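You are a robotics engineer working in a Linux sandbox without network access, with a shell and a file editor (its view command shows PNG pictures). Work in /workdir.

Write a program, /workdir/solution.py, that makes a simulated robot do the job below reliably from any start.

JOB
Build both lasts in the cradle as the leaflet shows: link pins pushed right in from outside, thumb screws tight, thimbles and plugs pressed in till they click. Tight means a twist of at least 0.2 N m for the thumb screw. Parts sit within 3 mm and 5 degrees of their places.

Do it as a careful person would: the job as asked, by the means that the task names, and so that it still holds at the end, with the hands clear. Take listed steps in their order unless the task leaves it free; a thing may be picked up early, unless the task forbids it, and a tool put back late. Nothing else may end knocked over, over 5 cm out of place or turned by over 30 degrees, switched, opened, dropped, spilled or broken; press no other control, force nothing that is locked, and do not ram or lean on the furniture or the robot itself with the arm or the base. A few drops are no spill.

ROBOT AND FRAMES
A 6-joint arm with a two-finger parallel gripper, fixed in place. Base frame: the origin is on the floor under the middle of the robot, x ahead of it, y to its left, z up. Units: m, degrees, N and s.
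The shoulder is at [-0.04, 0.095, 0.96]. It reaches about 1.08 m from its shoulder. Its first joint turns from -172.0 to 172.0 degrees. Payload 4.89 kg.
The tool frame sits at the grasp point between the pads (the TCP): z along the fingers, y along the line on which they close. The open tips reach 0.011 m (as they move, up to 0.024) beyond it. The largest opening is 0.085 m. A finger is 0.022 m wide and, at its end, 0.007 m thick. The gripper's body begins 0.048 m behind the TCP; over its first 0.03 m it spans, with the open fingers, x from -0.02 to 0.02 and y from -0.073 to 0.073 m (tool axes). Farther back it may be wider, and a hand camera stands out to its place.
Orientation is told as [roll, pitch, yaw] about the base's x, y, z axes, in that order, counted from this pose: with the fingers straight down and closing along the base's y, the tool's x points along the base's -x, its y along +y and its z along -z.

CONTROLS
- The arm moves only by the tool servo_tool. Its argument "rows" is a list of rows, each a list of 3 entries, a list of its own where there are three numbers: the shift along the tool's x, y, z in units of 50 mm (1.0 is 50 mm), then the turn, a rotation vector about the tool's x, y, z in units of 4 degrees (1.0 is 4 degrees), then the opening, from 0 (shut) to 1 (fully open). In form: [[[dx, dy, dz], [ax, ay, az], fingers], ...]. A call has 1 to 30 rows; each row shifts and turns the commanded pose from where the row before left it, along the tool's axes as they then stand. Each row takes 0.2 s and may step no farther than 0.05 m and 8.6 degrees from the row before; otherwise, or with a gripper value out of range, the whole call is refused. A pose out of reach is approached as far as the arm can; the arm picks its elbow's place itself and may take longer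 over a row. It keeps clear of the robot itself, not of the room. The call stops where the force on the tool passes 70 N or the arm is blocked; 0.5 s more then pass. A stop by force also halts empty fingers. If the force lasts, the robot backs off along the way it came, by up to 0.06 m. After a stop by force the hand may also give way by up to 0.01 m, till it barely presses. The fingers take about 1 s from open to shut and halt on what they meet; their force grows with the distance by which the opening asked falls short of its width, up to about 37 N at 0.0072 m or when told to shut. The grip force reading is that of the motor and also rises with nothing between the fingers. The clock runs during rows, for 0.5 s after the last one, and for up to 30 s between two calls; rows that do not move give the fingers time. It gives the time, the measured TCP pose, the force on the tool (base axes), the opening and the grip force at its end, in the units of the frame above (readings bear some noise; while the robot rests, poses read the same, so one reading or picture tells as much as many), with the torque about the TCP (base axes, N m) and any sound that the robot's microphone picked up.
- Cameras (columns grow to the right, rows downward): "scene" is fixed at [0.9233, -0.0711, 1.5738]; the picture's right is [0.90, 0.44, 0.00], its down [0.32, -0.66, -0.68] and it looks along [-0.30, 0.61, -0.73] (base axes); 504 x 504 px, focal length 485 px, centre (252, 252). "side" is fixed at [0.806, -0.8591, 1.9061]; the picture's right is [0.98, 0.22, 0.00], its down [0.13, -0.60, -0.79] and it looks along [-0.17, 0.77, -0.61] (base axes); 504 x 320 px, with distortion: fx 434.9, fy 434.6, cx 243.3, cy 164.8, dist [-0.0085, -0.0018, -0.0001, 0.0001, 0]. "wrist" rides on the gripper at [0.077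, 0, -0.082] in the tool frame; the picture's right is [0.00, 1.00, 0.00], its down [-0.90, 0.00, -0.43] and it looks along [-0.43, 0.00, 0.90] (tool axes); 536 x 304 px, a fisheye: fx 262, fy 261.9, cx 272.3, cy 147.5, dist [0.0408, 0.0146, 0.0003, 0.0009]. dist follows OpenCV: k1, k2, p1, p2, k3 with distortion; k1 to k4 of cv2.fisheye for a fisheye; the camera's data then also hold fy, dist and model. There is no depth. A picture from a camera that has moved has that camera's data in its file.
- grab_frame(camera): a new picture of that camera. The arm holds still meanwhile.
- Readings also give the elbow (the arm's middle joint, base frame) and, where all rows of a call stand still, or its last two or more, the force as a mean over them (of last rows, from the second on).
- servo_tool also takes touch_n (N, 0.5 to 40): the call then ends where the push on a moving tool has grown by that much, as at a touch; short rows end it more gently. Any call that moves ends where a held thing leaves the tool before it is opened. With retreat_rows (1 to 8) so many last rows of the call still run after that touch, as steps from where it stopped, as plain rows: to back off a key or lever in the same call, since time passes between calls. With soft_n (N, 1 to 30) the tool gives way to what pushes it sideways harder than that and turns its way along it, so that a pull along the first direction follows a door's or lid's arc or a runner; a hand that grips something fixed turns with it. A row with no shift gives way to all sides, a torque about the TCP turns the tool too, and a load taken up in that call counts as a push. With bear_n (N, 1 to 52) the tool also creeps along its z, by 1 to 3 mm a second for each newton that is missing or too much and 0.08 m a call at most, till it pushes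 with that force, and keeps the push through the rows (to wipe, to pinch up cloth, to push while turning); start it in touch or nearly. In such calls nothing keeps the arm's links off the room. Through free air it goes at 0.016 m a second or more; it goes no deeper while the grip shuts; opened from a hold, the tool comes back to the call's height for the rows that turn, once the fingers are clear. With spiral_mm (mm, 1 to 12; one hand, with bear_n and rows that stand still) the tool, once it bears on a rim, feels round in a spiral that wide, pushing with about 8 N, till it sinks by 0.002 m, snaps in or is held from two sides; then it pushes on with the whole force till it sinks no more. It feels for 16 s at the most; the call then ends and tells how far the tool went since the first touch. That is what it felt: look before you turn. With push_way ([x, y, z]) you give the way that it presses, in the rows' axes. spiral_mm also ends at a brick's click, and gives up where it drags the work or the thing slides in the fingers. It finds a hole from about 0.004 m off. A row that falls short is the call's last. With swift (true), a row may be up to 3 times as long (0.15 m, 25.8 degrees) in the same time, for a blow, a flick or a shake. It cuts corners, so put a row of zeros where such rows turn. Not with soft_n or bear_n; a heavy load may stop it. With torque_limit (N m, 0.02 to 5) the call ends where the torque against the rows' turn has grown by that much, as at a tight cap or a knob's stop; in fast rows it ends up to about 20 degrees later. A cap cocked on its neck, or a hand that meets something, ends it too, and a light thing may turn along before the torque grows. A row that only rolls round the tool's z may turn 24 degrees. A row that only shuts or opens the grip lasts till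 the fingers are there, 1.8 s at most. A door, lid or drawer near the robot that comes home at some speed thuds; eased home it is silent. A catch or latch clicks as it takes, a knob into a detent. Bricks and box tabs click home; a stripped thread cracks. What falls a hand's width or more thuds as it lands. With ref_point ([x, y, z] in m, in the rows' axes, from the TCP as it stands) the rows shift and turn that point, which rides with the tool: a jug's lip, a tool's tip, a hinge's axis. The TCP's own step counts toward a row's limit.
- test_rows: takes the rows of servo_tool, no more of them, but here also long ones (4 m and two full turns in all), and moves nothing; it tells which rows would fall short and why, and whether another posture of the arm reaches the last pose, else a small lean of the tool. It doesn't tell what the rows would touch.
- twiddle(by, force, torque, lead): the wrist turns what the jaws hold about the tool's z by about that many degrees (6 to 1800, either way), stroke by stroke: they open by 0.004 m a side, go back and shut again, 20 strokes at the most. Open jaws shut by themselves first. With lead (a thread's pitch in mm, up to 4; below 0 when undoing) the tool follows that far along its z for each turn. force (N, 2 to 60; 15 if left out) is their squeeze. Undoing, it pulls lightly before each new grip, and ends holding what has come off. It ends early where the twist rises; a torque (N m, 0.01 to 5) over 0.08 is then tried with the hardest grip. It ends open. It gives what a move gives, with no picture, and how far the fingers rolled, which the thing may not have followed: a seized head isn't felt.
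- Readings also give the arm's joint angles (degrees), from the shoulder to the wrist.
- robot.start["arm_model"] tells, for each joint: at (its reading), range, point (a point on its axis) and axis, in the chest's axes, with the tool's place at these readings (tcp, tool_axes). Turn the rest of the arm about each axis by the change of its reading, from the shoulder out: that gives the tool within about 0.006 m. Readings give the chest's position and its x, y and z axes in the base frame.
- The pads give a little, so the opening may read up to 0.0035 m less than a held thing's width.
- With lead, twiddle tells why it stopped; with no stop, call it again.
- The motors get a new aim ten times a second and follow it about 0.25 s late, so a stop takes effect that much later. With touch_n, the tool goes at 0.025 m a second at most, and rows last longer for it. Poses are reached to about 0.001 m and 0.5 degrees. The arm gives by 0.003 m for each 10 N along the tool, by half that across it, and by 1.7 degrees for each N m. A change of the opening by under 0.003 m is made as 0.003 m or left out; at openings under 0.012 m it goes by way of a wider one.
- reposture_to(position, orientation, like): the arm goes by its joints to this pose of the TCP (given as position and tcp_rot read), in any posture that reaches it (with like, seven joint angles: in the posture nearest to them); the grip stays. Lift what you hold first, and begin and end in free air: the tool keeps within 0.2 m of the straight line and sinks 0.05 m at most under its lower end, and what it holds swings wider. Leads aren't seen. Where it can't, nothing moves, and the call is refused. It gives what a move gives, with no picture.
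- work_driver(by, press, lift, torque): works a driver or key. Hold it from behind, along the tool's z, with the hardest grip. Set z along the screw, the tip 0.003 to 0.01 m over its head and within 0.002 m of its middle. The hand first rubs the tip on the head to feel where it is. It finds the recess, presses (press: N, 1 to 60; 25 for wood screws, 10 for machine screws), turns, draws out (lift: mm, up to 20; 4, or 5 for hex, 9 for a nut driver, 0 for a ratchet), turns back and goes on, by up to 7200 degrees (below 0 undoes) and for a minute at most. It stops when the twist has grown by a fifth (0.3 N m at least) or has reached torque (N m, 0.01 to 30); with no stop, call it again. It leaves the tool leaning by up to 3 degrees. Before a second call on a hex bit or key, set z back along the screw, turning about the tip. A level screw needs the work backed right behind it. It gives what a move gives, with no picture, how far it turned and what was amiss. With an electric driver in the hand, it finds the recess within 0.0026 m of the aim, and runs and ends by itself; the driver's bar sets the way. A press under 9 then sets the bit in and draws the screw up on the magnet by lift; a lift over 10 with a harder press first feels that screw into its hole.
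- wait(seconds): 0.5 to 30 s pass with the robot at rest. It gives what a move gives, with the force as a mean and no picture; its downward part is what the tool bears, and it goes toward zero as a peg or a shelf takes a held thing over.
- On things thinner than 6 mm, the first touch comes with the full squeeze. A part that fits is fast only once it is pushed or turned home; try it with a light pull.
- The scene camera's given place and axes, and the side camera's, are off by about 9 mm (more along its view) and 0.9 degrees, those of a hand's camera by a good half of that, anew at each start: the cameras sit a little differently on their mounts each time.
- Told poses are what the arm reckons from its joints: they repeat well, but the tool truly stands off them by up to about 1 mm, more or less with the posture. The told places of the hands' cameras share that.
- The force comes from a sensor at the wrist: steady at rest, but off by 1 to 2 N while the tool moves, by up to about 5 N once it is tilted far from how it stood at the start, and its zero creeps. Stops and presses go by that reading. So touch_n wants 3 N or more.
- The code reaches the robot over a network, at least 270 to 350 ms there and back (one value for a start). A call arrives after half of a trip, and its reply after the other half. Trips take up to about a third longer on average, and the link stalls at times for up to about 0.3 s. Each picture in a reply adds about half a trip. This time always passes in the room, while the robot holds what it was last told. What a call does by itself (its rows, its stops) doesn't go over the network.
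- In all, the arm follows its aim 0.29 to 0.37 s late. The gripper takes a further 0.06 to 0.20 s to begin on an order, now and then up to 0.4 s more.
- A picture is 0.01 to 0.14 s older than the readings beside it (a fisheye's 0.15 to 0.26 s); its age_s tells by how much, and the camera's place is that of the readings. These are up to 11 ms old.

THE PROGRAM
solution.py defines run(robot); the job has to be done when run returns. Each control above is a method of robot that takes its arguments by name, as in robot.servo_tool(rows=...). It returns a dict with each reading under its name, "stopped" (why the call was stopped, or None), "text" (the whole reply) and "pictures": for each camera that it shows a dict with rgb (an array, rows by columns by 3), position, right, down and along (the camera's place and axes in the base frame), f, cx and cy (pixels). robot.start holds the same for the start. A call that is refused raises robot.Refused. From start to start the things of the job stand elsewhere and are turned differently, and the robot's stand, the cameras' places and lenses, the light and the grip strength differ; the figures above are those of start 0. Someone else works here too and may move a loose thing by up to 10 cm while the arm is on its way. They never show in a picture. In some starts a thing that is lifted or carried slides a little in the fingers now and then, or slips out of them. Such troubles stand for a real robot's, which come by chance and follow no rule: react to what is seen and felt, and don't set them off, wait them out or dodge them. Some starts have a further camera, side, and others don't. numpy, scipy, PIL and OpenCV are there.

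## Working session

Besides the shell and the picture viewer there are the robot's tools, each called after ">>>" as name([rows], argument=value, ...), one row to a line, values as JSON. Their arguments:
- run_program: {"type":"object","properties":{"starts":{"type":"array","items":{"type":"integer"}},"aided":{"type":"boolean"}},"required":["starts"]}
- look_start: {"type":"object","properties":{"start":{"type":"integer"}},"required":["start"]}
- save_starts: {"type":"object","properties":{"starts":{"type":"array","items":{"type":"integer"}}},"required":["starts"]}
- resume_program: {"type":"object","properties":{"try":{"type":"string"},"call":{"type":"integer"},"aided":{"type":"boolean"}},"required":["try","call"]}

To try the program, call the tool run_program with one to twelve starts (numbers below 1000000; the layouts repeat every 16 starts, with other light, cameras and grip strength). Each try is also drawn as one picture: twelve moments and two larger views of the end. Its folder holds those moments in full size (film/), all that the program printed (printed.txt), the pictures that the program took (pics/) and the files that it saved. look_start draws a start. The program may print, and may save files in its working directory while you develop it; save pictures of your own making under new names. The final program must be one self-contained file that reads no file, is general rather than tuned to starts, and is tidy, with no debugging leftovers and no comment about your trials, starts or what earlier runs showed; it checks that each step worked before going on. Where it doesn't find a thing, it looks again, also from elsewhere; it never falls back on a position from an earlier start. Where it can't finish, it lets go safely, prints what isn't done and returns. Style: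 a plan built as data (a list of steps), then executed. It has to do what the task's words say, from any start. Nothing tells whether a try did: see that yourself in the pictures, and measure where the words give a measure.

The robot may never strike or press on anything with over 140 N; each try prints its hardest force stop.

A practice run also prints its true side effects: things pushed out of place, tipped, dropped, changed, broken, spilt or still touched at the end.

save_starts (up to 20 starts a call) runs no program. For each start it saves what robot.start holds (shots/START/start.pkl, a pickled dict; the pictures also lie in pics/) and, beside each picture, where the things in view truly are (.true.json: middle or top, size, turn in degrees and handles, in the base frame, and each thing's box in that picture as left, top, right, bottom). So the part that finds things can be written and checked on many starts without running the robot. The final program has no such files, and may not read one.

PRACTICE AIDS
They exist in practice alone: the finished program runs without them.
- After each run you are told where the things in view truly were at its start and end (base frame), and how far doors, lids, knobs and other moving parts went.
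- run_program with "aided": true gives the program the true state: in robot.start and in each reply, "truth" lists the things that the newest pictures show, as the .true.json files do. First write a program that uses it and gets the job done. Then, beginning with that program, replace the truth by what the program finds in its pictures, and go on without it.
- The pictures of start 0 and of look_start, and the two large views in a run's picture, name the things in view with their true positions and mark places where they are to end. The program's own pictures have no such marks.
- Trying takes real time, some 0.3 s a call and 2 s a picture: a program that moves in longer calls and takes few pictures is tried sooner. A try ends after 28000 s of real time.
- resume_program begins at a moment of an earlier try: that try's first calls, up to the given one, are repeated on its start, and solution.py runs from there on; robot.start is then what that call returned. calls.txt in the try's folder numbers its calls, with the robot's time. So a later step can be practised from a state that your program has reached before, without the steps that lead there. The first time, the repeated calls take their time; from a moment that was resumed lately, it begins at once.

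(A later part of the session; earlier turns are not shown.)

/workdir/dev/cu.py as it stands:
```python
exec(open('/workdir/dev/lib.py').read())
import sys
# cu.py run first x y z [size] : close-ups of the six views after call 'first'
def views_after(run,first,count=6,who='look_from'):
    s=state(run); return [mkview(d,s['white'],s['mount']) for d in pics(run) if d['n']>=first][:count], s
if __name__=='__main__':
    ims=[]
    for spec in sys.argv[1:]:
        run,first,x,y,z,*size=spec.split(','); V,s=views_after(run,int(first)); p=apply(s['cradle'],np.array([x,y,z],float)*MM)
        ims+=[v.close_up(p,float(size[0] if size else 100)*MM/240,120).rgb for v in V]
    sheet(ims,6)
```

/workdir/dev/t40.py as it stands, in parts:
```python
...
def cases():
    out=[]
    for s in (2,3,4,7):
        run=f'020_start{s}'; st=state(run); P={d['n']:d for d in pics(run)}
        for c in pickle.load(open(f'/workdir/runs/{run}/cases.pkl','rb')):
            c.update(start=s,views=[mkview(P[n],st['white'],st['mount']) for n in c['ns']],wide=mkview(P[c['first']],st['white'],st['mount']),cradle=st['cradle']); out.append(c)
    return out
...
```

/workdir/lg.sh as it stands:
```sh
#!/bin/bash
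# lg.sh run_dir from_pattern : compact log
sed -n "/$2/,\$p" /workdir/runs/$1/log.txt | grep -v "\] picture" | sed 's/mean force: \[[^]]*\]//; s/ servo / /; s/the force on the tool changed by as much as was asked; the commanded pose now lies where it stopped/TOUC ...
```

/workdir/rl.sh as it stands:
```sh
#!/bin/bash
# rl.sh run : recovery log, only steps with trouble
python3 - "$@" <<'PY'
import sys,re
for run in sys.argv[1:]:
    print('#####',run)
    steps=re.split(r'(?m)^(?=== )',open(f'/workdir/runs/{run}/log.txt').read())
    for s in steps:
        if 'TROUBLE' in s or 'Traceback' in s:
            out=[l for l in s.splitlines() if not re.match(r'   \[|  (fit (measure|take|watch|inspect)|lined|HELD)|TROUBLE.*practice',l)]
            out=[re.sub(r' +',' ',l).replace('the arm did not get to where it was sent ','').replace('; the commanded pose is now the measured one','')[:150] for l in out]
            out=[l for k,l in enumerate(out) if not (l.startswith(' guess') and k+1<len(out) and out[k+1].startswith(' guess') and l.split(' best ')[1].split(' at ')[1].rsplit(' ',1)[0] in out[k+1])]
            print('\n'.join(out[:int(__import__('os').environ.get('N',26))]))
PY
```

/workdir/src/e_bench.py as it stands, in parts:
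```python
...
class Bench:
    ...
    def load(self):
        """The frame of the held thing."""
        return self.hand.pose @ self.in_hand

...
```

>>> run_program(starts=[8,10,11], aided=true)

```text
start 8: the program ran to its end; ended at 1257 s after 420 calls; force stops 0; side effects: none; picture: runs/026_start8/film.png
truly, at the start (base frame, m): left forepart middle [0.455, 0.703, 0.768], turned 47.0 degrees; heel part middle [0.364, 0.591, 0.787], turned 39.0 degrees; cone block middle [0.396, 0.839, 0.763], turned 18.0 degrees; link plate middle [0.284, 0.677, 0.772], turned 59.0 degrees; link pin middle [0.197, 0.721, 0.774], turned -31.0 degrees; link pin middle [0.237, 0.697, 0.774], turned -31.0 degrees; right forepart middle [0.734, 0.418, 0.768], turned 49.0 degrees; heel part middle [0.615, 0.275, 0.787], turned 73.0 degrees; cone block middle [0.882, 0.421, 0.763], turned 37.0 degrees; link plate middle [0.773, 0.143, 0.772], turned 41.0 degrees; link pin middle [0.705, 0.212, 0.774], turned -49.0 degrees; link pin middle [0.735, 0.177, 0.774], turned -49.0 degrees; thumb screw middle [0.242, 0.79, 0.774], turned -31.0 degrees; steel thimble middle [0.282, 0.766, 0.764], turned -31.0 degrees; size plug middle [0.321, 0.743, 0.763], turned -31.0 degrees; thumb screw middle [0.769, 0.263, 0.774], turned -49.0 degrees
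truly, at the end (base frame, m): left forepart middle [0.563, 0.611, 0.776], turned 45.0 degrees; heel part middle [0.475, 0.524, 0.795], turned 45.0 degrees; cone block middle [0.396, 0.839, 0.763], turned 18.0 degrees; link plate middle [0.509, 0.558, 0.792], turned 45.0 degrees; link pin middle [0.246, 0.913, 0.745], turned 174.0 degrees; link pin middle [0.237, 0.697, 0.774], turned -31.0 degrees; right forepart middle [0.646, 0.528, 0.776], turned 45.0 degrees; heel part middle [0.56, 0.44, 0.795], turned 45.0 degrees; cone block middle [0.882, 0.421, 0.763], turned 37.0 degrees; link plate middle [0.593, 0.474, 0.792], turned 45.0 degrees; link pin middle [0.705, 0.212, 0.774], turned -49.0 degrees; link pin middle [0.735, 0.177, 0.774], turned -49.0 degrees; thumb screw middle [0.242, 0.79, 0.774], turned -31.0 degrees; steel thimble middle [0.282, 0.766, 0.764], turned -31.0 degrees; size plug middle [0.32, 0.743, 0.763], turned -31.0 degrees; thumb screw middle [0.769, 0.263, 0.774], turned -49.0 degrees
Trouble: the arm did not get to where it was sent (stopped in row 11: the held thing left the tool; the commanded pose is now the measured one)
Trouble: dropped for practice
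Trouble: the arm did not get to where it was sent (stopped in row 6: the held thing left the tool; the commanded pose is now the measured one)
Trouble: dropped for practice
Trouble: the link pin can't be gripped where it lies
Trouble: the link pin can't be gripped where it lies
Trouble: the link pin can't be gripped where it lies
Trouble: the link pin can't be gripped where it lies
NOT DONE push in the left front pin

start 10: the program ran to its end; ended at 2252 s after 722 calls; force stops 0; side effects: none; picture: runs/026_start10/film.png
truly, at the start (base frame, m): left forepart middle [0.479, 0.717, 0.768], turned 49.0 degrees; heel part middle [0.367, 0.607, 0.787], turned 48.0 degrees; cone block middle [0.374, 0.844, 0.763], turned 78.0 degrees; link plate middle [0.27, 0.661, 0.772], turned 57.0 degrees; link pin middle [0.185, 0.708, 0.774], turned -33.0 degrees; link pin middle [0.224, 0.683, 0.774], turned -33.0 degrees; right forepart middle [0.768, 0.474, 0.768], turned 44.0 degrees; heel part middle [0.625, 0.308, 0.787], turned -133.0 degrees; cone block middle [0.881, 0.416, 0.763], turned 43.0 degrees; link plate middle [0.751, 0.132, 0.772], turned 34.0 degrees; link pin middle [0.691, 0.208, 0.774], turned -56.0 degrees; link pin middle [0.717, 0.17, 0.774], turned -56.0 degrees; thumb screw middle [0.232, 0.775, 0.774], turned -33.0 degrees; steel thimble middle [0.271, 0.75, 0.764], turned -33.0 degrees; size plug middle [0.309, 0.726, 0.763], turned -33.0 degrees; thumb screw middle [0.76, 0.252, 0.774], turned -56.0 degrees
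truly, at the end (base frame, m): left forepart middle [0.564, 0.612, 0.776], turned 45.0 degrees; heel part middle [0.475, 0.524, 0.795], turned 44.0 degrees; cone block middle [0.519, 0.568, 0.82], turned 45.0 degrees; link plate middle [0.51, 0.558, 0.792], turned 45.0 degrees; link pin middle [0.514, 0.58, 0.783], turned -133.0 degrees; link pin middle [0.49, 0.552, 0.783], turned -136.0 degrees; right forepart middle [0.646, 0.529, 0.776], turned 46.0 degrees; heel part middle [0.56, 0.44, 0.795], turned 45.0 degrees; cone block middle [0.604, 0.483, 0.82], turned 47.0 degrees; link plate middle [0.594, 0.474, 0.792], turned 46.0 degrees; link pin middle [0.588, 0.454, 0.783], turned 46.0 degrees; link pin middle [0.615, 0.479, 0.783], turned 45.0 degrees; thumb screw middle [0.543, 0.592, 0.82], turned 34.0 degrees; steel thimble middle [0.465, 0.515, 0.831], turned -47.0 degrees; size plug middle [0.586, 0.631, 0.788], turned -40.0 degrees; thumb screw middle [0.626, 0.507, 0.82], turned -74.0 degrees
Trouble: dropped for practice
Trouble: dropped for practice
Trouble: dropped for practice
Trouble: the arm did not get to where it was sent (stopped in row 21: the held thing left the tool; the commanded pose is now the measured one)
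Trouble: the plug slipped out of the fingers
Trouble: the heel part stands 1.6 mm and 3.0 degrees off its place

start 11: the program ran to its end; ended at 972 s after 337 calls; force stops 0; side effects: none; picture: runs/026_start11/film.png
truly, at the start (base frame, m): left forepart middle [0.466, 0.784, 0.768], turned 49.0 degrees; heel part middle [0.381, 0.533, 0.787], turned -32.0 degrees; cone block middle [0.48, 0.959, 0.763], turned 72.0 degrees; link plate middle [0.341, 0.627, 0.772], turned 45.0 degrees; link pin middle [0.267, 0.69, 0.774], turned -45.0 degrees; link pin middle [0.3, 0.658, 0.774], turned -45.0 degrees; right forepart middle [0.751, 0.493, 0.768], turned 48.0 degrees; heel part middle [0.629, 0.359, 0.787], turned 34.0 degrees; cone block middle [0.852, 0.36, 0.763], turned 42.0 degrees; link plate middle [0.742, 0.195, 0.772], turned 47.0 degrees; link pin middle [0.667, 0.257, 0.774], turned -43.0 degrees; link pin middle [0.701, 0.225, 0.774], turned -43.0 degrees; thumb screw middle [0.326, 0.747, 0.774], turned -45.0 degrees; steel thimble middle [0.36, 0.714, 0.764], turned -45.0 degrees; size plug middle [0.392, 0.682, 0.763], turned -45.0 degrees; thumb screw middle [0.725, 0.314, 0.774], turned -43.0 degrees
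truly, at the end (base frame, m): left forepart middle [0.563, 0.681, 0.776], turned 46.0 degrees; heel part middle [0.475, 0.594, 0.795], turned 45.0 degrees; cone block middle [0.48, 0.959, 0.763], turned 72.0 degrees; link plate middle [0.509, 0.627, 0.792], turned 45.0 degrees; link pin middle [0.344, 0.713, 0.767], turned -136.0 degrees; link pin middle [0.3, 0.657, 0.774], turned -45.0 degrees; right forepart middle [0.647, 0.598, 0.776], turned 45.0 degrees; heel part middle [0.56, 0.51, 0.795], turned 45.0 degrees; cone block middle [0.852, 0.36, 0.763], turned 42.0 degrees; link plate middle [0.595, 0.544, 0.792], turned 44.0 degrees; link pin middle [0.667, 0.257, 0.774], turned -43.0 degrees; link pin middle [0.7, 0.225, 0.774], turned -43.0 degrees; thumb screw middle [0.327, 0.746, 0.774], turned -44.0 degrees; steel thimble middle [0.36, 0.713, 0.764], turned -44.0 degrees; size plug middle [0.391, 0.682, 0.763], turned -44.0 degrees; thumb screw middle [0.725, 0.314, 0.774], turned -43.0 degrees
Trouble: the fingers did not close on the left forepart
Trouble: dropped for practice
Trouble: dropped for practice
Trouble: the link pin can't be gripped where it lies
Trouble: the link pin can't be gripped where it lies
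Trouble: the link pin can't be gripped where it lies
Trouble: the link pin can't be gripped where it lies
NOT DONE push in the left front pin
```

```bash
cd /workdir; N=22 ./rl.sh 026_start8 026_start10 026_start11 | grep -v "guess\|letgo .*\[0. 0. 0" | cut -c1-130; for s in 8 10 11; do sed -n '/== END/,$p' runs/026_start$s/log.txt; done
```

```text
##### 026_start8
== STEP 5 [72] set in the right heel part
 TAKE heel part at [-152, -215, 39] w=54 cost=-100 lean=0 err [ 1.3 -0.3 1. ] 0.2 tilt 0
TROUBLE [78] (stopped in row 11: the held thing left the tool)
 SURVEY 81 {'heel part': 1}
 LYING heel part s=0.98 n=1120 at [-114, -142, 45] z-axis [ 0.18 -0.18 0.97] err [ 1.4 0.2 -0. ] -0.1 tilt 15
 TAKE heel part at [-114, -142, 45] w=54 cost=-100 lean=15 err [ 1.4 0.2 -0. ] -0.1 tilt 15
 letgo heel part [-0.4 -0.1 -0.3 -0. 0.1 0. ] at [-120, -200, 39]
 TAKE heel part at [-120, -200, 39] w=54 cost=-100 lean=0 err [0.5 0. 1. ] 0.1 tilt 0
 letgo heel part [ 0.3 -0.4 0.1 0.1 -0. 0.1] at [-75, -60, 47]
== STEP 6 [138] put in the left link plate
 TAKE link plate at [-102, 303, 24] w=6 cost=-100 lean=0 err [ 0.8 -0.1 0.5] 0.2 tilt 0
DROP link plate [143] 15 21 at [-28, 136, 36]
 SURVEY 148 {'link plate': 1}
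 LYING link plate NO s=0.47 n=95 at [-27, 60, 51] z-axis [ 0. -0.01 1. ] err [ 1.8 -74.1 38.1] -3.4 tilt 0
 LYING link plate NO s=0.27 n=111 at [-28, 11, 21] z-axis [-0.39 0.43 -0.82] err [ 5.5 -96.1 -77. ] 179.7 tilt 0
 LYING link plate s=0.74 n=306 at [-28, 135, 14] z-axis [ 0. -0. 1.] err [-0.3 -0.4 0.5] -179.4 tilt 0
 TAKE link plate at [-28, 135, 14] w=6 cost=-100 lean=0 err [0.3 0.4 0.5] 0.6 tilt 0
TROUBLE [217] (stopped in row 6: the held thing left the tool)
 SURVEY 220 {'link plate': 1}
 LYING link plate NO s=0.42 n=100 at [-31, 60, 45] z-axis [-0.07 -0.06 -1. ] err [ -2.3 74. -32.4] -9.1 tilt 0
 LYING link plate s=0.79 n=310 at [-31, 134, 14] z-axis [0. 0. 1.] err [0.1 0.3 0.5] -179.8 tilt 0
 TAKE link plate at [-31, 134, 14] w=6 cost=-100 lean=0 err [-0.1 -0.3 0.5] 0.2 tilt 0
 letgo link plate [-0.1 -0.4 -0.2 -0.1 0.1 -0.2] at [-28, 60, 44]
== STEP 8 [298] push in the left front pin
 TAKE link pin at [-133, 395, 26] w=13.5 cost=-100 lean=0 err [ 0.7 -0.4 0.3] 90.3 tilt 90
DROP link pin [303] 2 22 at [-133, 395, 54]
 SURVEY 308 {'link pin': 1}
 LYING link pin s=0.58 n=141 at [13, 508, -7] z-axis [0.02 0.01 1. ] err [ 23.1 -11.9 -4.6] 52.7 tilt 86
 LYING link pin NO s=0.58 n=74 at [-92, 280, 6] z-axis [-0.16 -0.2 0.97] err [ 16.2 -73. -24.8] 82.3 tilt 90
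 LYING link pin NO s=0.61 n=104 at [-164, 383, 12] z-axis [-0.08 0.08 0.99] err [-41. -34.7 -9.2] -3.4 tilt 90
 LYING link pin NO s=0.66 n=81 at [-33, 31, 8] z-axis [0.44 0.23 0.87] err [ 84.7 -311.4 76.3] 76.4 tilt 90
 MAKE ROOM link pin
TROUBLE [372] the link pin can't be gripped where it lies
 SURVEY 373 {}
 MAKE ROOM link pin
TROUBLE [387] the link pin can't be gripped where it lies
 SURVEY 388 {}
 MAKE ROOM link pin
TROUBLE [402] the link pin can't be gripped where it lies
 SURVEY 403 {}
##### 026_start10
== STEP 6 [103] put in the left link plate
 TAKE link plate at [-123, 301, 24] w=6 cost=-100 lean=0 err [-0.2 0.4 -0.5] 0.2 tilt 0
DROP link plate [108] 4 21 at [-112, 273, 53]
 SURVEY 113 {'link plate': 1}
 LYING link plate s=0.79 n=284 at [-109, 270, 14] z-axis [-0. -0. 1.] err [ 0.7 -0.5 -0.5] 179.7 tilt 0
 TAKE link plate at [-109, 270, 14] w=6 cost=-100 lean=0 err [-0.7 0.5 -0.5] -0.3 tilt 0
 letgo link plate [ 0.4 0. 0.1 -0.2 0.1 -0.1] at [-27, 60, 44]
== STEP 10 [223] push in the left rear pin
 TAKE link pin at [-139, 349, 26] w=13.5 cost=-100 lean=0 err [-0.1 -0.1 -0.7] 90.5 tilt 90
DROP link pin [228] 11 22 at [-81, 230, 37]
 SURVEY 233 {'link pin': 1}
 LYING link pin s=0.64 n=199 at [-70, 218, -4] z-axis [ 0.04 -0.02 1. ] err [-0. -0.7 -1.3] 90.7 tilt 85
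 TAKE link pin at [-70, 218, -4] w=13.5 cost=-96 lean=2 err [-0. -0.7 -1.3] 90.7 tilt 85
 letgo link pin [ 0.1 0.2 -2.7 -0.1 -0.1 -0.1] at [-140, 349, 26]
 TAKE link pin at [-139, 349, 26] w=13.5 cost=-100 lean=0 err [ 1. 0.3 -0.7] 89.7 tilt 90
 letgo link pin [-0.2 -0.1 0.4 0.1 -0. -0. ] at [-44, 68, 35]
== STEP 11 [287] push in the right rear pin
 TAKE link pin at [-147, -316, 26] w=13.5 cost=-100 lean=0 err [-0. 0.9 -0.7] 90.6 tilt 90
DROP link pin [292] 20 21 at [-47, -126, 68]
 SURVEY 297 {'link pin': 1}
 LYING link pin NO s=0.69 n=107 at [-46, -104, 7] z-axis [ 0.07 -0.15 0.99] err [-13.4 0.5 -0.3] -100.7 tilt 102
 LYING link pin s=0.63 n=194 at [-46, -118, 4] z-axis [ 0.19 -0.21 0.96] err [-0.8 -0.3 -1.1] 77.2 tilt 102
 TAKE link pin at [-46, -118, 4] w=13.5 cost=12 lean=9 err [-0.8 -0.3 -1.1] 77.2 tilt 102
 letgo link pin [-0.5 -0.1 -1.8 -0.1 -0. -0.1] at [-20, -220, -1]
 LYING link pin s=0.73 n=225 at [-18, -218, -3] z-axis [-0.17 -0.05 0.98] err [ 1.5 -0.4 -0.2] 99.6 tilt 85
 TAKE link pin at [-18, -218, -3] w=13.5 cost=-97 lean=5 err [ 1.5 -0.4 -0.1] 99.6 tilt 85
 letgo link pin [ 0.2 1.6 -0. 0.2 -0.2 -0.3] at [-155, -362, 26]
 TAKE link pin at [-156, -361, 26] w=13.5 cost=-100 lean=0 err [ 0. -0.5 -0.7] 90.6 tilt 90
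 letgo link pin [-1.1 0. 0.2 0.1 0.1 0.1] at [-45, -68, 35]
== STEP 14 [421] tighten the left thumb screw
 TAKE thumb screw at [-69, 409, 26] w=26 cost=-100 lean=0 err [-0.8 0.6 -0.7] 90.6 tilt 0
TROUBLE [426] (stopped in row 21: the held thing left the tool)
 SURVEY 429 {'thumb screw': 1}
 LYING thumb screw s=0.87 n=275 at [-16, 208, 1] z-axis [ 0.88 -0.43 0.2 ] err [ 0. -0.3 -0.5] 8.2 tilt 78
 TAKE thumb screw at [-16, 208, 1] w=26 cost=0 lean=26 err [-0. -0.3 -0.5] 46.2 tilt 78
 letgo thumb screw [ 0.6 0.3 4.6 -0.3 -0.4 30.3] at [18, 59, 73]
== STEP 17 [509] press in the right plug
 TAKE plug at [-84, -424, 15] w=16 cost=-100 lean=0 err [ -74. -502.7 -25.5] 73.7 tilt 0
TROUBLE [518] the plug slipped out of the fingers
 SURVEY 521 {'plug': 1}
 LYING plug s=0.99 n=104 at [78, -55, 40] z-axis [ 0.07 -0.05 1. ] err [88.6 66.3 8.2] -43.5 tilt 0
 LYING plug NO s=1.00 n=99 at [78, -55, 40] z-axis [-0.01 0.01 1. ] err [-62.6 92.4 -1.5] -130.6 tilt 0
 LYING plug NO s=0.00 n=0 at [90, -52, 9] z-axis [-0.42 -0.32 0.85] err [ -3.8 106.3 -39.2] -103.2 tilt 0
 TAKE plug at [78, -55, 40] w=16 cost=-92 lean=8 err [ 43.6 101.8 8.2] -73.5 tilt 0
 letgo plug [ 0.7 -0.4 1.2 0.1 6.6 -159. ] at [78, -55, 40]
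== STEP 20 [644] square up the left last
TROUBLE [664] the heel part stands 1.6 mm and 3.0 degrees off its place
 SURVEY 665 {}
##### 026_start11
== STEP 2 [24] set in the left forepart
 TAKE left forepart at [52, 199, 20] w=82 cost=-100 lean=0 err [-2.2 -1.3 0.3] 0.1 tilt 0
TROUBLE [32] the fingers did not close on the left forepart
 SURVEY 33 {'left forepart': 1}
 TAKE left forepart at [150, 199, 20] w=82 cost=-84 lean=16 err [-2.7 -0.6 0.3] 0.5 tilt 0
 letgo left forepart [ 0.7 1.2 -0. 0.1 -0.2 -0.1] at [46, 59, 28]
== STEP 6 [120] put in the left link plate
 TAKE link plate at [-147, 177, 24] w=6 cost=-100 lean=0 err [-1.8 -1.7 -0.2] 0.4 tilt 0
DROP link plate [125] 9 16 at [-26, 125, 54]
 SURVEY 130 {'link plate': 1}
 LYING link plate NO s=0.50 n=105 at [-28, 59, 52] z-axis [-0.01 0.01 1. ] err [-12.2 -90.6 43.2] -9.5 tilt 87
 LYING link plate s=0.75 n=375 at [-18, 148, 7] z-axis [-0.81 0.58 0.04] err [ 1.8 -0.5 -0.8] -179.8 tilt 87
 TAKE link plate at [-18, 148, 7] w=44 cost=32 lean=23 err [ 1.8 -0.5 -0.8] -179.8 tilt 87
 letgo link plate [ 0.3 0.1 0.6 -0.1 -0.2 0.2] at [40, 220, -5]
 LYING link plate s=0.71 n=289 at [38, 219, -5] z-axis [ 0.26 -0.97 0. ] err [1.4 0.2 3. ] 0.0 tilt 90
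 TAKE link plate at [38, 219, -5] w=58 cost=21 lean=30 err [1.4 0.2 3. ] 0.0 tilt 90
 letgo link plate [-0.1 -0.1 2.9 -0.1 -0.2 0.3] at [60, 240, 14]
 LYING link plate s=0.74 n=257 at [59, 237, 14] z-axis [-0. 0. 1.] err [ 1.8 0.1 -0.2] 0.7 tilt 0
 TAKE link plate at [59, 237, 14] w=6 cost=-100 lean=0 err [ 1.8 0.1 -0.2] 0.7 tilt 0
 letgo link plate [ 1. 0.1 0.6 0.1 -0.2 -0.1] at [-28, 60, 44]
== STEP 8 [253] push in the left front pin
 TAKE link pin at [-154, 274, 26] w=13.5 cost=-100 lean=0 err [-1.2 -1.7 -0.4] 90.8 tilt 90
DROP link pin [258] 7 19 at [-99, 220, 51]
 SURVEY 263 {'link pin': 1}
 LYING link pin s=0.69 n=167 at [-82, 236, 19] z-axis [-0.04 -0.18 0.98] err [ 1.6 -0.6 0.3] 95.9 tilt 85
 MAKE ROOM link pin
TROUBLE [289] the link pin can't be gripped where it lies
 SURVEY 290 {}
 MAKE ROOM link pin
TROUBLE [304] the link pin can't be gripped where it lies
 SURVEY 305 {}
 MAKE ROOM link pin
TROUBLE [319] the link pin can't be gripped where it lies
 SURVEY 320 {}
 MAKE ROOM link pin
TROUBLE [334] the link pin can't be gripped where it lies
== END
  TRUTH left forepart [47.5 58.8 27.5] yaw 0 tilt 0
  TRUTH heel part [-76.3  59.5  46.5] yaw 0 tilt 0
  TRUTH link plate [-28.2  59.5  43.5] yaw 0 tilt 0
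  TRUTH right forepart [ 47.5 -58.6  27.5] yaw 0 tilt 0
  TRUTH heel part [-75.5 -60.   46.5] yaw 0 tilt 0
  TRUTH link plate [-28.1 -59.3  43.5] yaw 0 tilt 0
== END
  TRUTH left forepart [50.  57.9 28.5] yaw 0 tilt 0
  TRUTH heel part [-75.2  59.   47.5] yaw -1 tilt 0
  TRUTH cone block [-13.   58.8  72.5] yaw 0 tilt 0
  TRUTH link plate [-26.4  58.2  44.5] yaw 0 tilt 0
  TRUTH link pin [-8.  70.8 35.5] yaw -178 tilt 90
  TRUTH link pin [-44.8  68.1  35.5] yaw 179 tilt 90
  TRUTH right forepart [ 48.9 -58.7  28.5] yaw 1 tilt 0
  TRUTH heel part [-74.8 -60.5  47.5] yaw 0 tilt 0
  TRUTH cone block [-13.3 -61.4  72.5] yaw 2 tilt 0
  TRUTH link plate [-26.8 -60.6  44.5] yaw 1 tilt 0
  TRUTH link pin [-45.2 -70.5  35.5] yaw 1 tilt 90
  TRUTH link pin [ -8.4 -72.   35.5] yaw 0 tilt 90
  TRUTH thumb screw [21.  58.7 72.5] yaw -11 tilt 0
  TRUTH steel thimble [-88.6  59.8  83.5] yaw -92 tilt 0
  TRUTH size plug [79.  55.7 40.5] yaw -85 tilt 0
  TRUTH thumb screw [ 19.2 -60.1  72.5] yaw -119 tilt 0
== END
  TRUTH left forepart [49.6 59.3 28.2] yaw 1 tilt 0
  TRUTH heel part [-74.1  60.4  47.2] yaw 0 tilt 0
  TRUTH link plate [-26.7  59.6  44.2] yaw 0 tilt 0
  TRUTH right forepart [ 49.9 -58.8  28.2] yaw 0 tilt 0
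  TRUTH heel part [-73.8 -59.1  47.2] yaw 0 tilt 0
  TRUTH link plate [-25.  -59.9  44.2] yaw -1 tilt 0
```

```bash
cd /workdir; grep -A14 "SURVEY 308" runs/026_start8/log.txt | grep -v "   \[" | head; grep "guess" runs/026_start8/log.txt | tail -9; python - <<'EOF'
import pickle
for r in ('026_start8','026_start11'):
    for c in pickle.load(open(f'/workdir/runs/{r}/cases.pkl','rb')): print(r,c['kind'],c['first'],c['last'])
EOF
cd dev; python cu.py 026_start8,319,0,490,0,140 026_start11,274,-82,236,19,140
```

```text
  SURVEY 308 {'link pin': 1}
  guess link plate near [-30, 135, 12] views 6 best 0.44 at [-33, 135, 13] 1s
  guess link pin near [20, 470, 3] views 5 best 0.31 at [11, 490, 14] 5s
  guess link pin near [11, 490, 14] views 5 best 0.51 at [7, 505, -5] 1s
  guess link pin near [-115, 260, 3] views 6 best 0.30 at [-101, 272, 12] 6s
  guess link pin near [-101, 272, 12] views 6 best 0.30 at [-101, 272, 12] 1s
  guess link pin near [-140, 400, 3] views 6 best 0.29 at [-157, 388, 17] 6s
  guess link pin near [-157, 388, 17] views 6 best 0.30 at [-157, 383, 14] 1s
  guess link pin near [-30, 25, 11] views 4 best 0.30 at [-31, 28, -2] 4s
  guess link pin near [-31, 28, -2] views 6 best 0.21 at [-31, 28, 0] 1s
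026_start8 heel part 91 103
026_start8 link plate 158 170
026_start8 link plate 170 183
026_start8 link plate 183 196
026_start8 link plate 196 209
026_start8 link plate 230 242
026_start8 link plate 242 255
026_start8 link pin 318 328
026_start8 link pin 328 341
026_start8 link pin 341 354
026_start8 link pin 354 368
026_start11 link plate 140 152
026_start11 link plate 152 165
026_start11 link plate 176 189
026_start11 link plate 197 210
026_start11 link pin 273 285
```

View /tmp/a.png

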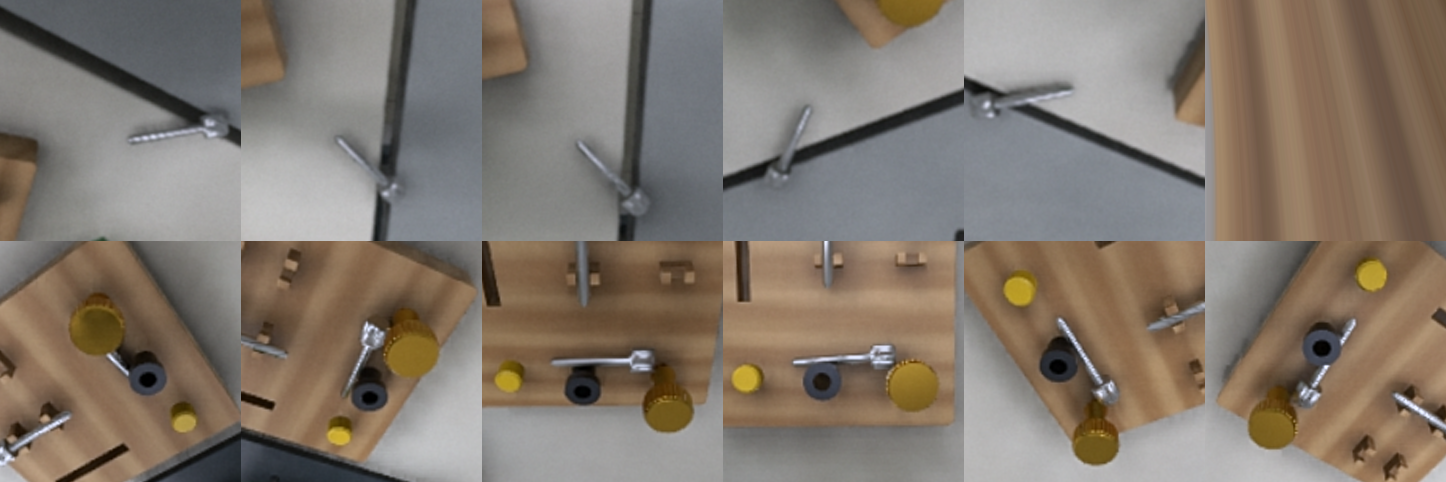

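```bash
cd /workdir; ./lg.sh 026_start10 "== STEP 20" 190 | grep -v "o=85.1 g=0.[01] $" | head -64; ./lg.sh 026_start10 "== STEP 17" 200 | head -20
```

```text
== STEP 20 [644] square up the left last
 [645] 2063s 12 p=[529.7,581.1,865.4] r=[-0.2,15.0,45.1] F=[-0.9,0.2,1.6] o=60.0 g=0.0 
 fit measure left forepart v=[-0.3 0.1 0. 0. 0. -0. ] s=0.97 n=117 e=0.25 at [-25.5 58.2 1.2] err [-1. 0.8 -0.1] -0.6 tilt 0
 fit measure heel part v=[-0.4 -0.1 0. 0. 0. -1. ] s=0.93 n=57 e=0.34 at [-28.5 57. -2.9] err [-0.1 0.3 -0. ] -0.7 tilt 0
 [647] 2067s 11 p=[579.9,627.7,819.9] r=[-0.1,0.4,45.4] F=[-1.0,-0.9,1.6] o=85.2 g=0.1 
 [648] 2070s 14 {'touch_n': 5} p=[579.9,627.9,786.5] r=[-0.1,0.4,45.4] F=[-0.3,-0.6,0.9] o=85.2 g=0.2 
 [649] 2072s 1 p=[579.9,627.9,786.7] r=[0.0,0.4,45.3] F=[-0.2,-0.3,1.3] o=71.5 g=16.4 
 [650] 2074s 1 p=[579.9,627.9,786.7] r=[0.0,0.4,45.3] F=[-0.5,-0.7,1.0] o=84.7 g=0.1 
 [651] 2078s 15 p=[465.4,514.9,844.6] r=[0.0,0.2,45.3] F=[-0.5,-0.6,1.5] o=67.2 g=0.0 
 [652] 2082s 14 {'touch_n': 5} p=[465.3,515.0,808.7] r=[0.0,0.2,45.3] F=[-0.5,-0.1,1.0] o=66.7 g=0.1 
 [653] 2084s 1 p=[465.5,514.8,808.9] r=[-0.1,0.2,45.3] F=[-0.7,-0.2,1.3] o=50.4 g=16.6 
 [654] 2086s 1 p=[465.5,514.9,808.9] r=[-0.1,0.2,45.3] F=[-0.9,-0.2,1.4] o=66.7 g=0.1 
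 [655] 2089s 12 p=[495.9,556.2,832.1] r=[-0.1,0.2,45.3] F=[-0.9,-0.8,1.6] o=80.9 g=0.1 
 [656] 2093s 14 {'touch_n': 5} p=[495.8,556.1,796.9] r=[-0.1,0.2,45.3] F=[0.2,0.0,1.2] o=80.9 g=0.1 
 [657] 2095s 1 p=[495.9,555.8,797.3] r=[0.0,0.1,45.3] F=[2.3,0.9,1.3] o=65.5 g=17.6 
 [658] 2097s 1 p=[495.6,555.8,797.1] r=[0.0,0.1,45.3] F=[-0.3,-0.1,1.2] o=81.1 g=0.1 
 [659] 2100s 10 p=[509.3,570.2,832.0] r=[0.1,0.1,45.3] F=[-0.6,0.2,1.1] o=84.0 g=0.0 
 [660] 2103s 14 {'touch_n': 5} p=[509.5,570.4,797.3] r=[0.1,0.1,45.3] F=[-0.9,-0.2,1.4] o=84.0 g=0.1 
 [661] 2106s 1 p=[509.9,570.1,797.9] r=[0.1,0.1,45.3] F=[-0.5,-1.0,3.9] o=67.9 g=16.1 
 [662] 2107s 1 p=[509.8,570.0,796.8] r=[-0.1,0.2,45.3] F=[-0.4,-0.1,1.3] o=83.5 g=0.0 
 [663] 2110s 10 p=[530.5,581.5,865.6] r=[-0.1,15.2,45.4] F=[-0.2,0.0,2.3] o=60.5 g=0.1 
 fit measure left forepart v=[ 0. -0. 0. 0. 0. -0.7] s=0.96 n=109 e=0.27 at [-25.4 59.1 0.5] err [-1. 0.8 -0.1] -0.3 tilt 0
 fit measure heel part v=[-0.4 -0. 0. 0. 0. -0.1] s=0.96 n=70 e=0.29 at [-29. 56.9 -3. ] err [-0.5 0.2 -0. ] -1.8 tilt 0
TROUBLE [664] the heel part stands 1.6 mm and 3.0 degrees off its place
 [665] 2112s 3 p=[530.3,581.2,895.1] r=[-0.1,15.2,45.4] F=[-0.7,-0.1,1.7] o=60.5 g=0.1 
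 SURVEY 665 {}
 [666] 2117s 14 p=[342.7,708.8,1020.0] r=[0.0,10.2,70.2] F=[-0.5,-0.1,1.6] o=85.2 g=0.1 
 [668] 2121s 15 p=[319.4,733.8,1020.4] r=[-0.2,10.1,20.3] F=[-0.5,-1.0,1.0] o=85.2 g=0.1 
 [670] 2126s 16 p=[499.6,465.6,1021.3] r=[0.0,10.3,45.2] F=[-0.2,0.3,0.9] o=85.2 g=0.0 
 [672] 2131s 16 p=[769.7,287.7,1021.0] r=[-0.1,10.2,70.2] F=[-0.7,0.4,1.5] o=85.2 g=0.0 
 [674] 2135s 15 p=[745.3,310.9,1020.4] r=[-0.2,10.2,20.3] F=[0.0,-0.3,0.9] o=85.2 g=0.0 
 [676] 2141s 17 p=[530.8,580.9,865.5] r=[-0.2,15.2,45.3] F=[-0.3,0.3,2.0] o=60.5 g=0.2 
 fit measure left forepart v=[0.2 0.2 0. 0. 0. 0.1] s=0.98 n=119 e=0.26 at [-25.3 59.1 0.6] err [-0.8 1. -0.1] -0.2 tilt 0
 fit measure heel part v=[0.6 0.3 0. 0. 0. 0.4] s=0.99 n=68 e=0.26 at [-28.3 57.5 -2.6] err [ 0.1 0.5 -0. ] -1.4 tilt 0
 [678] 2144s 11 p=[615.9,497.0,866.0] r=[-0.1,15.2,45.3] F=[-0.3,0.0,2.6] o=60.5 g=0.1 
 fit measure right forepart v=[ 0.4 0.1 0. 0. 0. -0.2] s=0.98 n=126 e=0.27 at [-26.3 -60.5 1.1] err [-0.8 0.8 -0.1] 0.3 tilt 0
 fit measure heel part v=[ 0.1 -0.3 0. 0. 0. -0.7] s=0.92 n=67 e=0.35 at [-28. -61.9 -0.9] err [ 0.1 0.8 -0. ] -0.8 tilt 0
 [680] 2148s 11 p=[530.4,580.9,865.8] r=[-0.1,15.2,45.3] F=[-0.5,0.1,2.5] o=60.5 g=0.1 
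 fit measure left forepart v=[-0.1 -0.2 0. 0. 0. -0. ] s=0.97 n=118 e=0.26 at [-25.4 59. 0.6] err [-0.9 0.8 -0.1] -0.2 tilt 0
 fit measure heel part v=[-0.1 -0.3 0. 0. 0. -0.2] s=0.99 n=67 e=0.28 at [-28.4 57. -2.8] err [ 0. 0.3 -0. ] -1.6 tilt 0
 [682] 2152s 11 p=[580.3,627.6,821.1] r=[-0.1,0.1,45.3] F=[-0.8,-0.6,1.6] o=85.2 g=0.0 
 [683] 2156s 14 {'touch_n': 5} p=[580.0,627.4,785.5] r=[-0.1,0.1,45.3] F=[-1.1,-0.2,1.2] o=85.2 g=0.1 
 [684] 2158s 1 p=[579.9,627.5,786.0] r=[-0.1,0.1,45.3] F=[-0.9,-0.1,1.5] o=72.0 g=20.7 
 [685] 2159s 1 p=[579.9,627.5,786.0] r=[-0.1,0.1,45.3] F=[-0.9,-0.4,1.1] o=85.2 g=0.0 
 [686] 2163s 15 p=[465.4,515.2,844.1] r=[-0.1,0.1,45.3] F=[-0.9,-0.4,1.3] o=66.5 g=0.1 
 [687] 2167s 14 {'touch_n': 5} p=[465.9,515.6,809.4] r=[-0.1,0.1,45.3] F=[-0.7,-0.9,1.6] o=66.5 g=0.0 
 [688] 2169s 1 p=[465.8,515.7,809.5] r=[-0.1,0.0,45.3] F=[-1.6,-0.2,1.6] o=49.9 g=14.2 
 [689] 2170s 1 p=[465.4,515.6,808.6] r=[-0.1,0.0,45.3] F=[-1.3,-0.3,1.8] o=66.7 g=0.0 
 [690] 2173s 12 p=[496.0,555.8,832.5] r=[-0.1,0.0,45.3] F=[-1.1,-0.6,1.2] o=81.6 g=0.1 
 [691] 2177s 14 {'touch_n': 5} p=[496.0,555.3,798.0] r=[-0.1,0.0,45.3] F=[-1.0,-0.6,1.1] o=81.6 g=0.0 
 [692] 2179s 1 p=[496.2,555.6,797.2] r=[0.1,0.0,45.1] F=[0.0,-0.6,1.6] o=65.5 g=16.7 
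 [693] 2181s 1 p=[496.1,555.7,797.2] r=[-0.4,0.2,45.1] F=[-0.4,-0.4,1.3] o=81.1 g=0.1 
 [694] 2184s 10 p=[509.5,570.6,831.7] r=[0.1,0.1,45.1] F=[-0.5,-0.2,1.6] o=84.0 g=0.1 
 [695] 2188s 14 {'touch_n': 5} p=[509.8,570.9,797.2] r=[0.1,0.1,45.1] F=[-0.6,-0.2,1.3] o=84.0 g=0.1 
 [696] 2190s 1 p=[510.0,570.5,796.7] r=[0.2,0.1,45.2] F=[-0.4,-0.8,1.6] o=68.4 g=16.6 
 [697] 2191s 1 p=[509.9,570.6,796.8] r=[-0.2,0.3,45.2] F=[-0.3,-0.5,1.3] o=83.5 g=0.1 
 [698] 2194s 10 p=[530.1,581.8,866.3] r=[-0.3,15.1,45.2] F=[-1.0,0.1,2.1] o=60.7 g=0.1 
 fit measure left forepart v=[-0.5 0.2 0. 0. 0. -0.5] s=0.96 n=110 e=0.24 at [-25.9 59.8 0.1] err [-1.4 0.9 -0.1] 0.3 tilt 0
 fit measure heel part v=[-0.4 0.1 0. 0. 0. 0.3] s=0.95 n=56 e=0.27 at [-28.8 57.4 -2.5] err [-0.4 0.3 -0. ] -1.3 tilt 0
== STEP 21 [699] square up the right last
 [700] 2198s 11 p=[615.9,497.2,866.3] r=[-0.2,15.1,45.2] F=[-0.6,-0.2,2.3] o=60.7 g=0.0 
 fit measure right forepart v=[-0.2 -0.1 0. 0. 0. 0.1] s=0.98 n=133 e=0.25 at [-26.5 -60.7 1.2] err [-1. 0.7 -0.1] 0.4 tilt 0
 fit measure heel part v=[ 0.1 -0.2 0. 0. 0. 0.1] s=0.91 n=67 e=0.40 at [-27.9 -62. -0.9] err [ 0.2 0.6 -0. ] -0.7 tilt 0
 [702] 2202s 11 p=[661.7,547.3,821.5] r=[0.0,0.3,45.2] F=[-0.6,-0.7,1.2] o=85.2 g=0.1 
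== STEP 17 [509] press in the right plug
 [510] 1658s 21 p=[812.0,177.3,893.1] r=[0.0,0.1,34.9] F=[-0.6,0.4,0.2] o=30.0 g=0.2 
 fit inspect tray v=[ 0. -0.2 0. 0. 0. 0.1] s=1.00 n=119 e=0.11 at [-120.1 -370.1 -10.5] 
 TAKE plug at [-84,-424,15] w=16 cost=-100 lean=0 err [ -74. -502.7 -25.5] 73.7 tilt 0
 [512] 1664s 24 {'touch_n': 6} p=[811.8,177.0,793.1] r=[0.0,0.1,34.9] F=[-1.0,0.6,1.5] o=30.0 g=0.2 
 [513] 1666s 1 p=[811.8,176.9,793.3] r=[0.0,0.1,34.9] F=[-1.0,0.4,1.5] o=16.1 g=42.7 
 [514] 1673s 30 p=[690.7,524.1,848.1] r=[-0.3,0.2,44.5] F=[-0.6,0.1,0.2] o=16.1 g=43.0 
 [515] 1675s 6 p=[665.2,553.1,838.4] r=[-0.2,0.2,45.5] F=[-1.1,-0.4,1.1] o=16.1 g=42.7 
 HELD plug [516] truth-belief in tool [ -1.3 112. 19.2] tilt 0 SLID
 fit measure right forepart v=[-0.6 -0. 0. 0. 0. 1.2] s=0.94 n=109 e=0.29 at [-26.5 -60.9 1.4] err [-1.1 0.8 -0.1] 0.6 tilt 0
 fit measure heel part v=[0. 0. 0. 0. 0. 0.] s=0.00 n=0 e=9.00 at [-27.6 -59.2 0.3] err [ 0.6 2.5 -0. ] 0.4 tilt 0
 [517] 1677s 3 p=[664.2,552.5,832.4] r=[-0.2,0.2,46.5] F=[-1.3,-0.3,1.0] o=16.1 g=42.7 
 lined [-0.1 -0.1 -0.9 -0.2 0.1 -0.1]
 [518] 1679s 11 {'touch_n': 5} p=[664.2,552.5,822.8] r=[-0.2,0.2,46.5] F=[-1.2,-0.3,1.7] o=0.0 g=32.9 row 8: the held thing left the tool; the commanded pose is now the measured one
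TROUBLE [518] the plug slipped out of the fingers
 letgo plug [0. 0. 0. 0. 0. 0.] at [78,-55,45]
 [519] 1681s 1 p=[664.2,552.5,822.8] r=[-0.2,0.2,46.5] F=[-1.1,-0.3,1.0] o=30.0 g=0.1 
 [520] 1683s 6 p=[664.3,552.7,893.9] r=[-0.2,0.2,46.5] F=[-0.5,0.0,0.8] o=30.0 g=0.0 
 [521] 1685s 3 p=[664.3,552.7,893.9] r=[-0.2,0.2,46.5] F=[-0.4,0.3,0.8] o=30.0 g=0.0 
 SURVEY 521 {'plug': 1}
```

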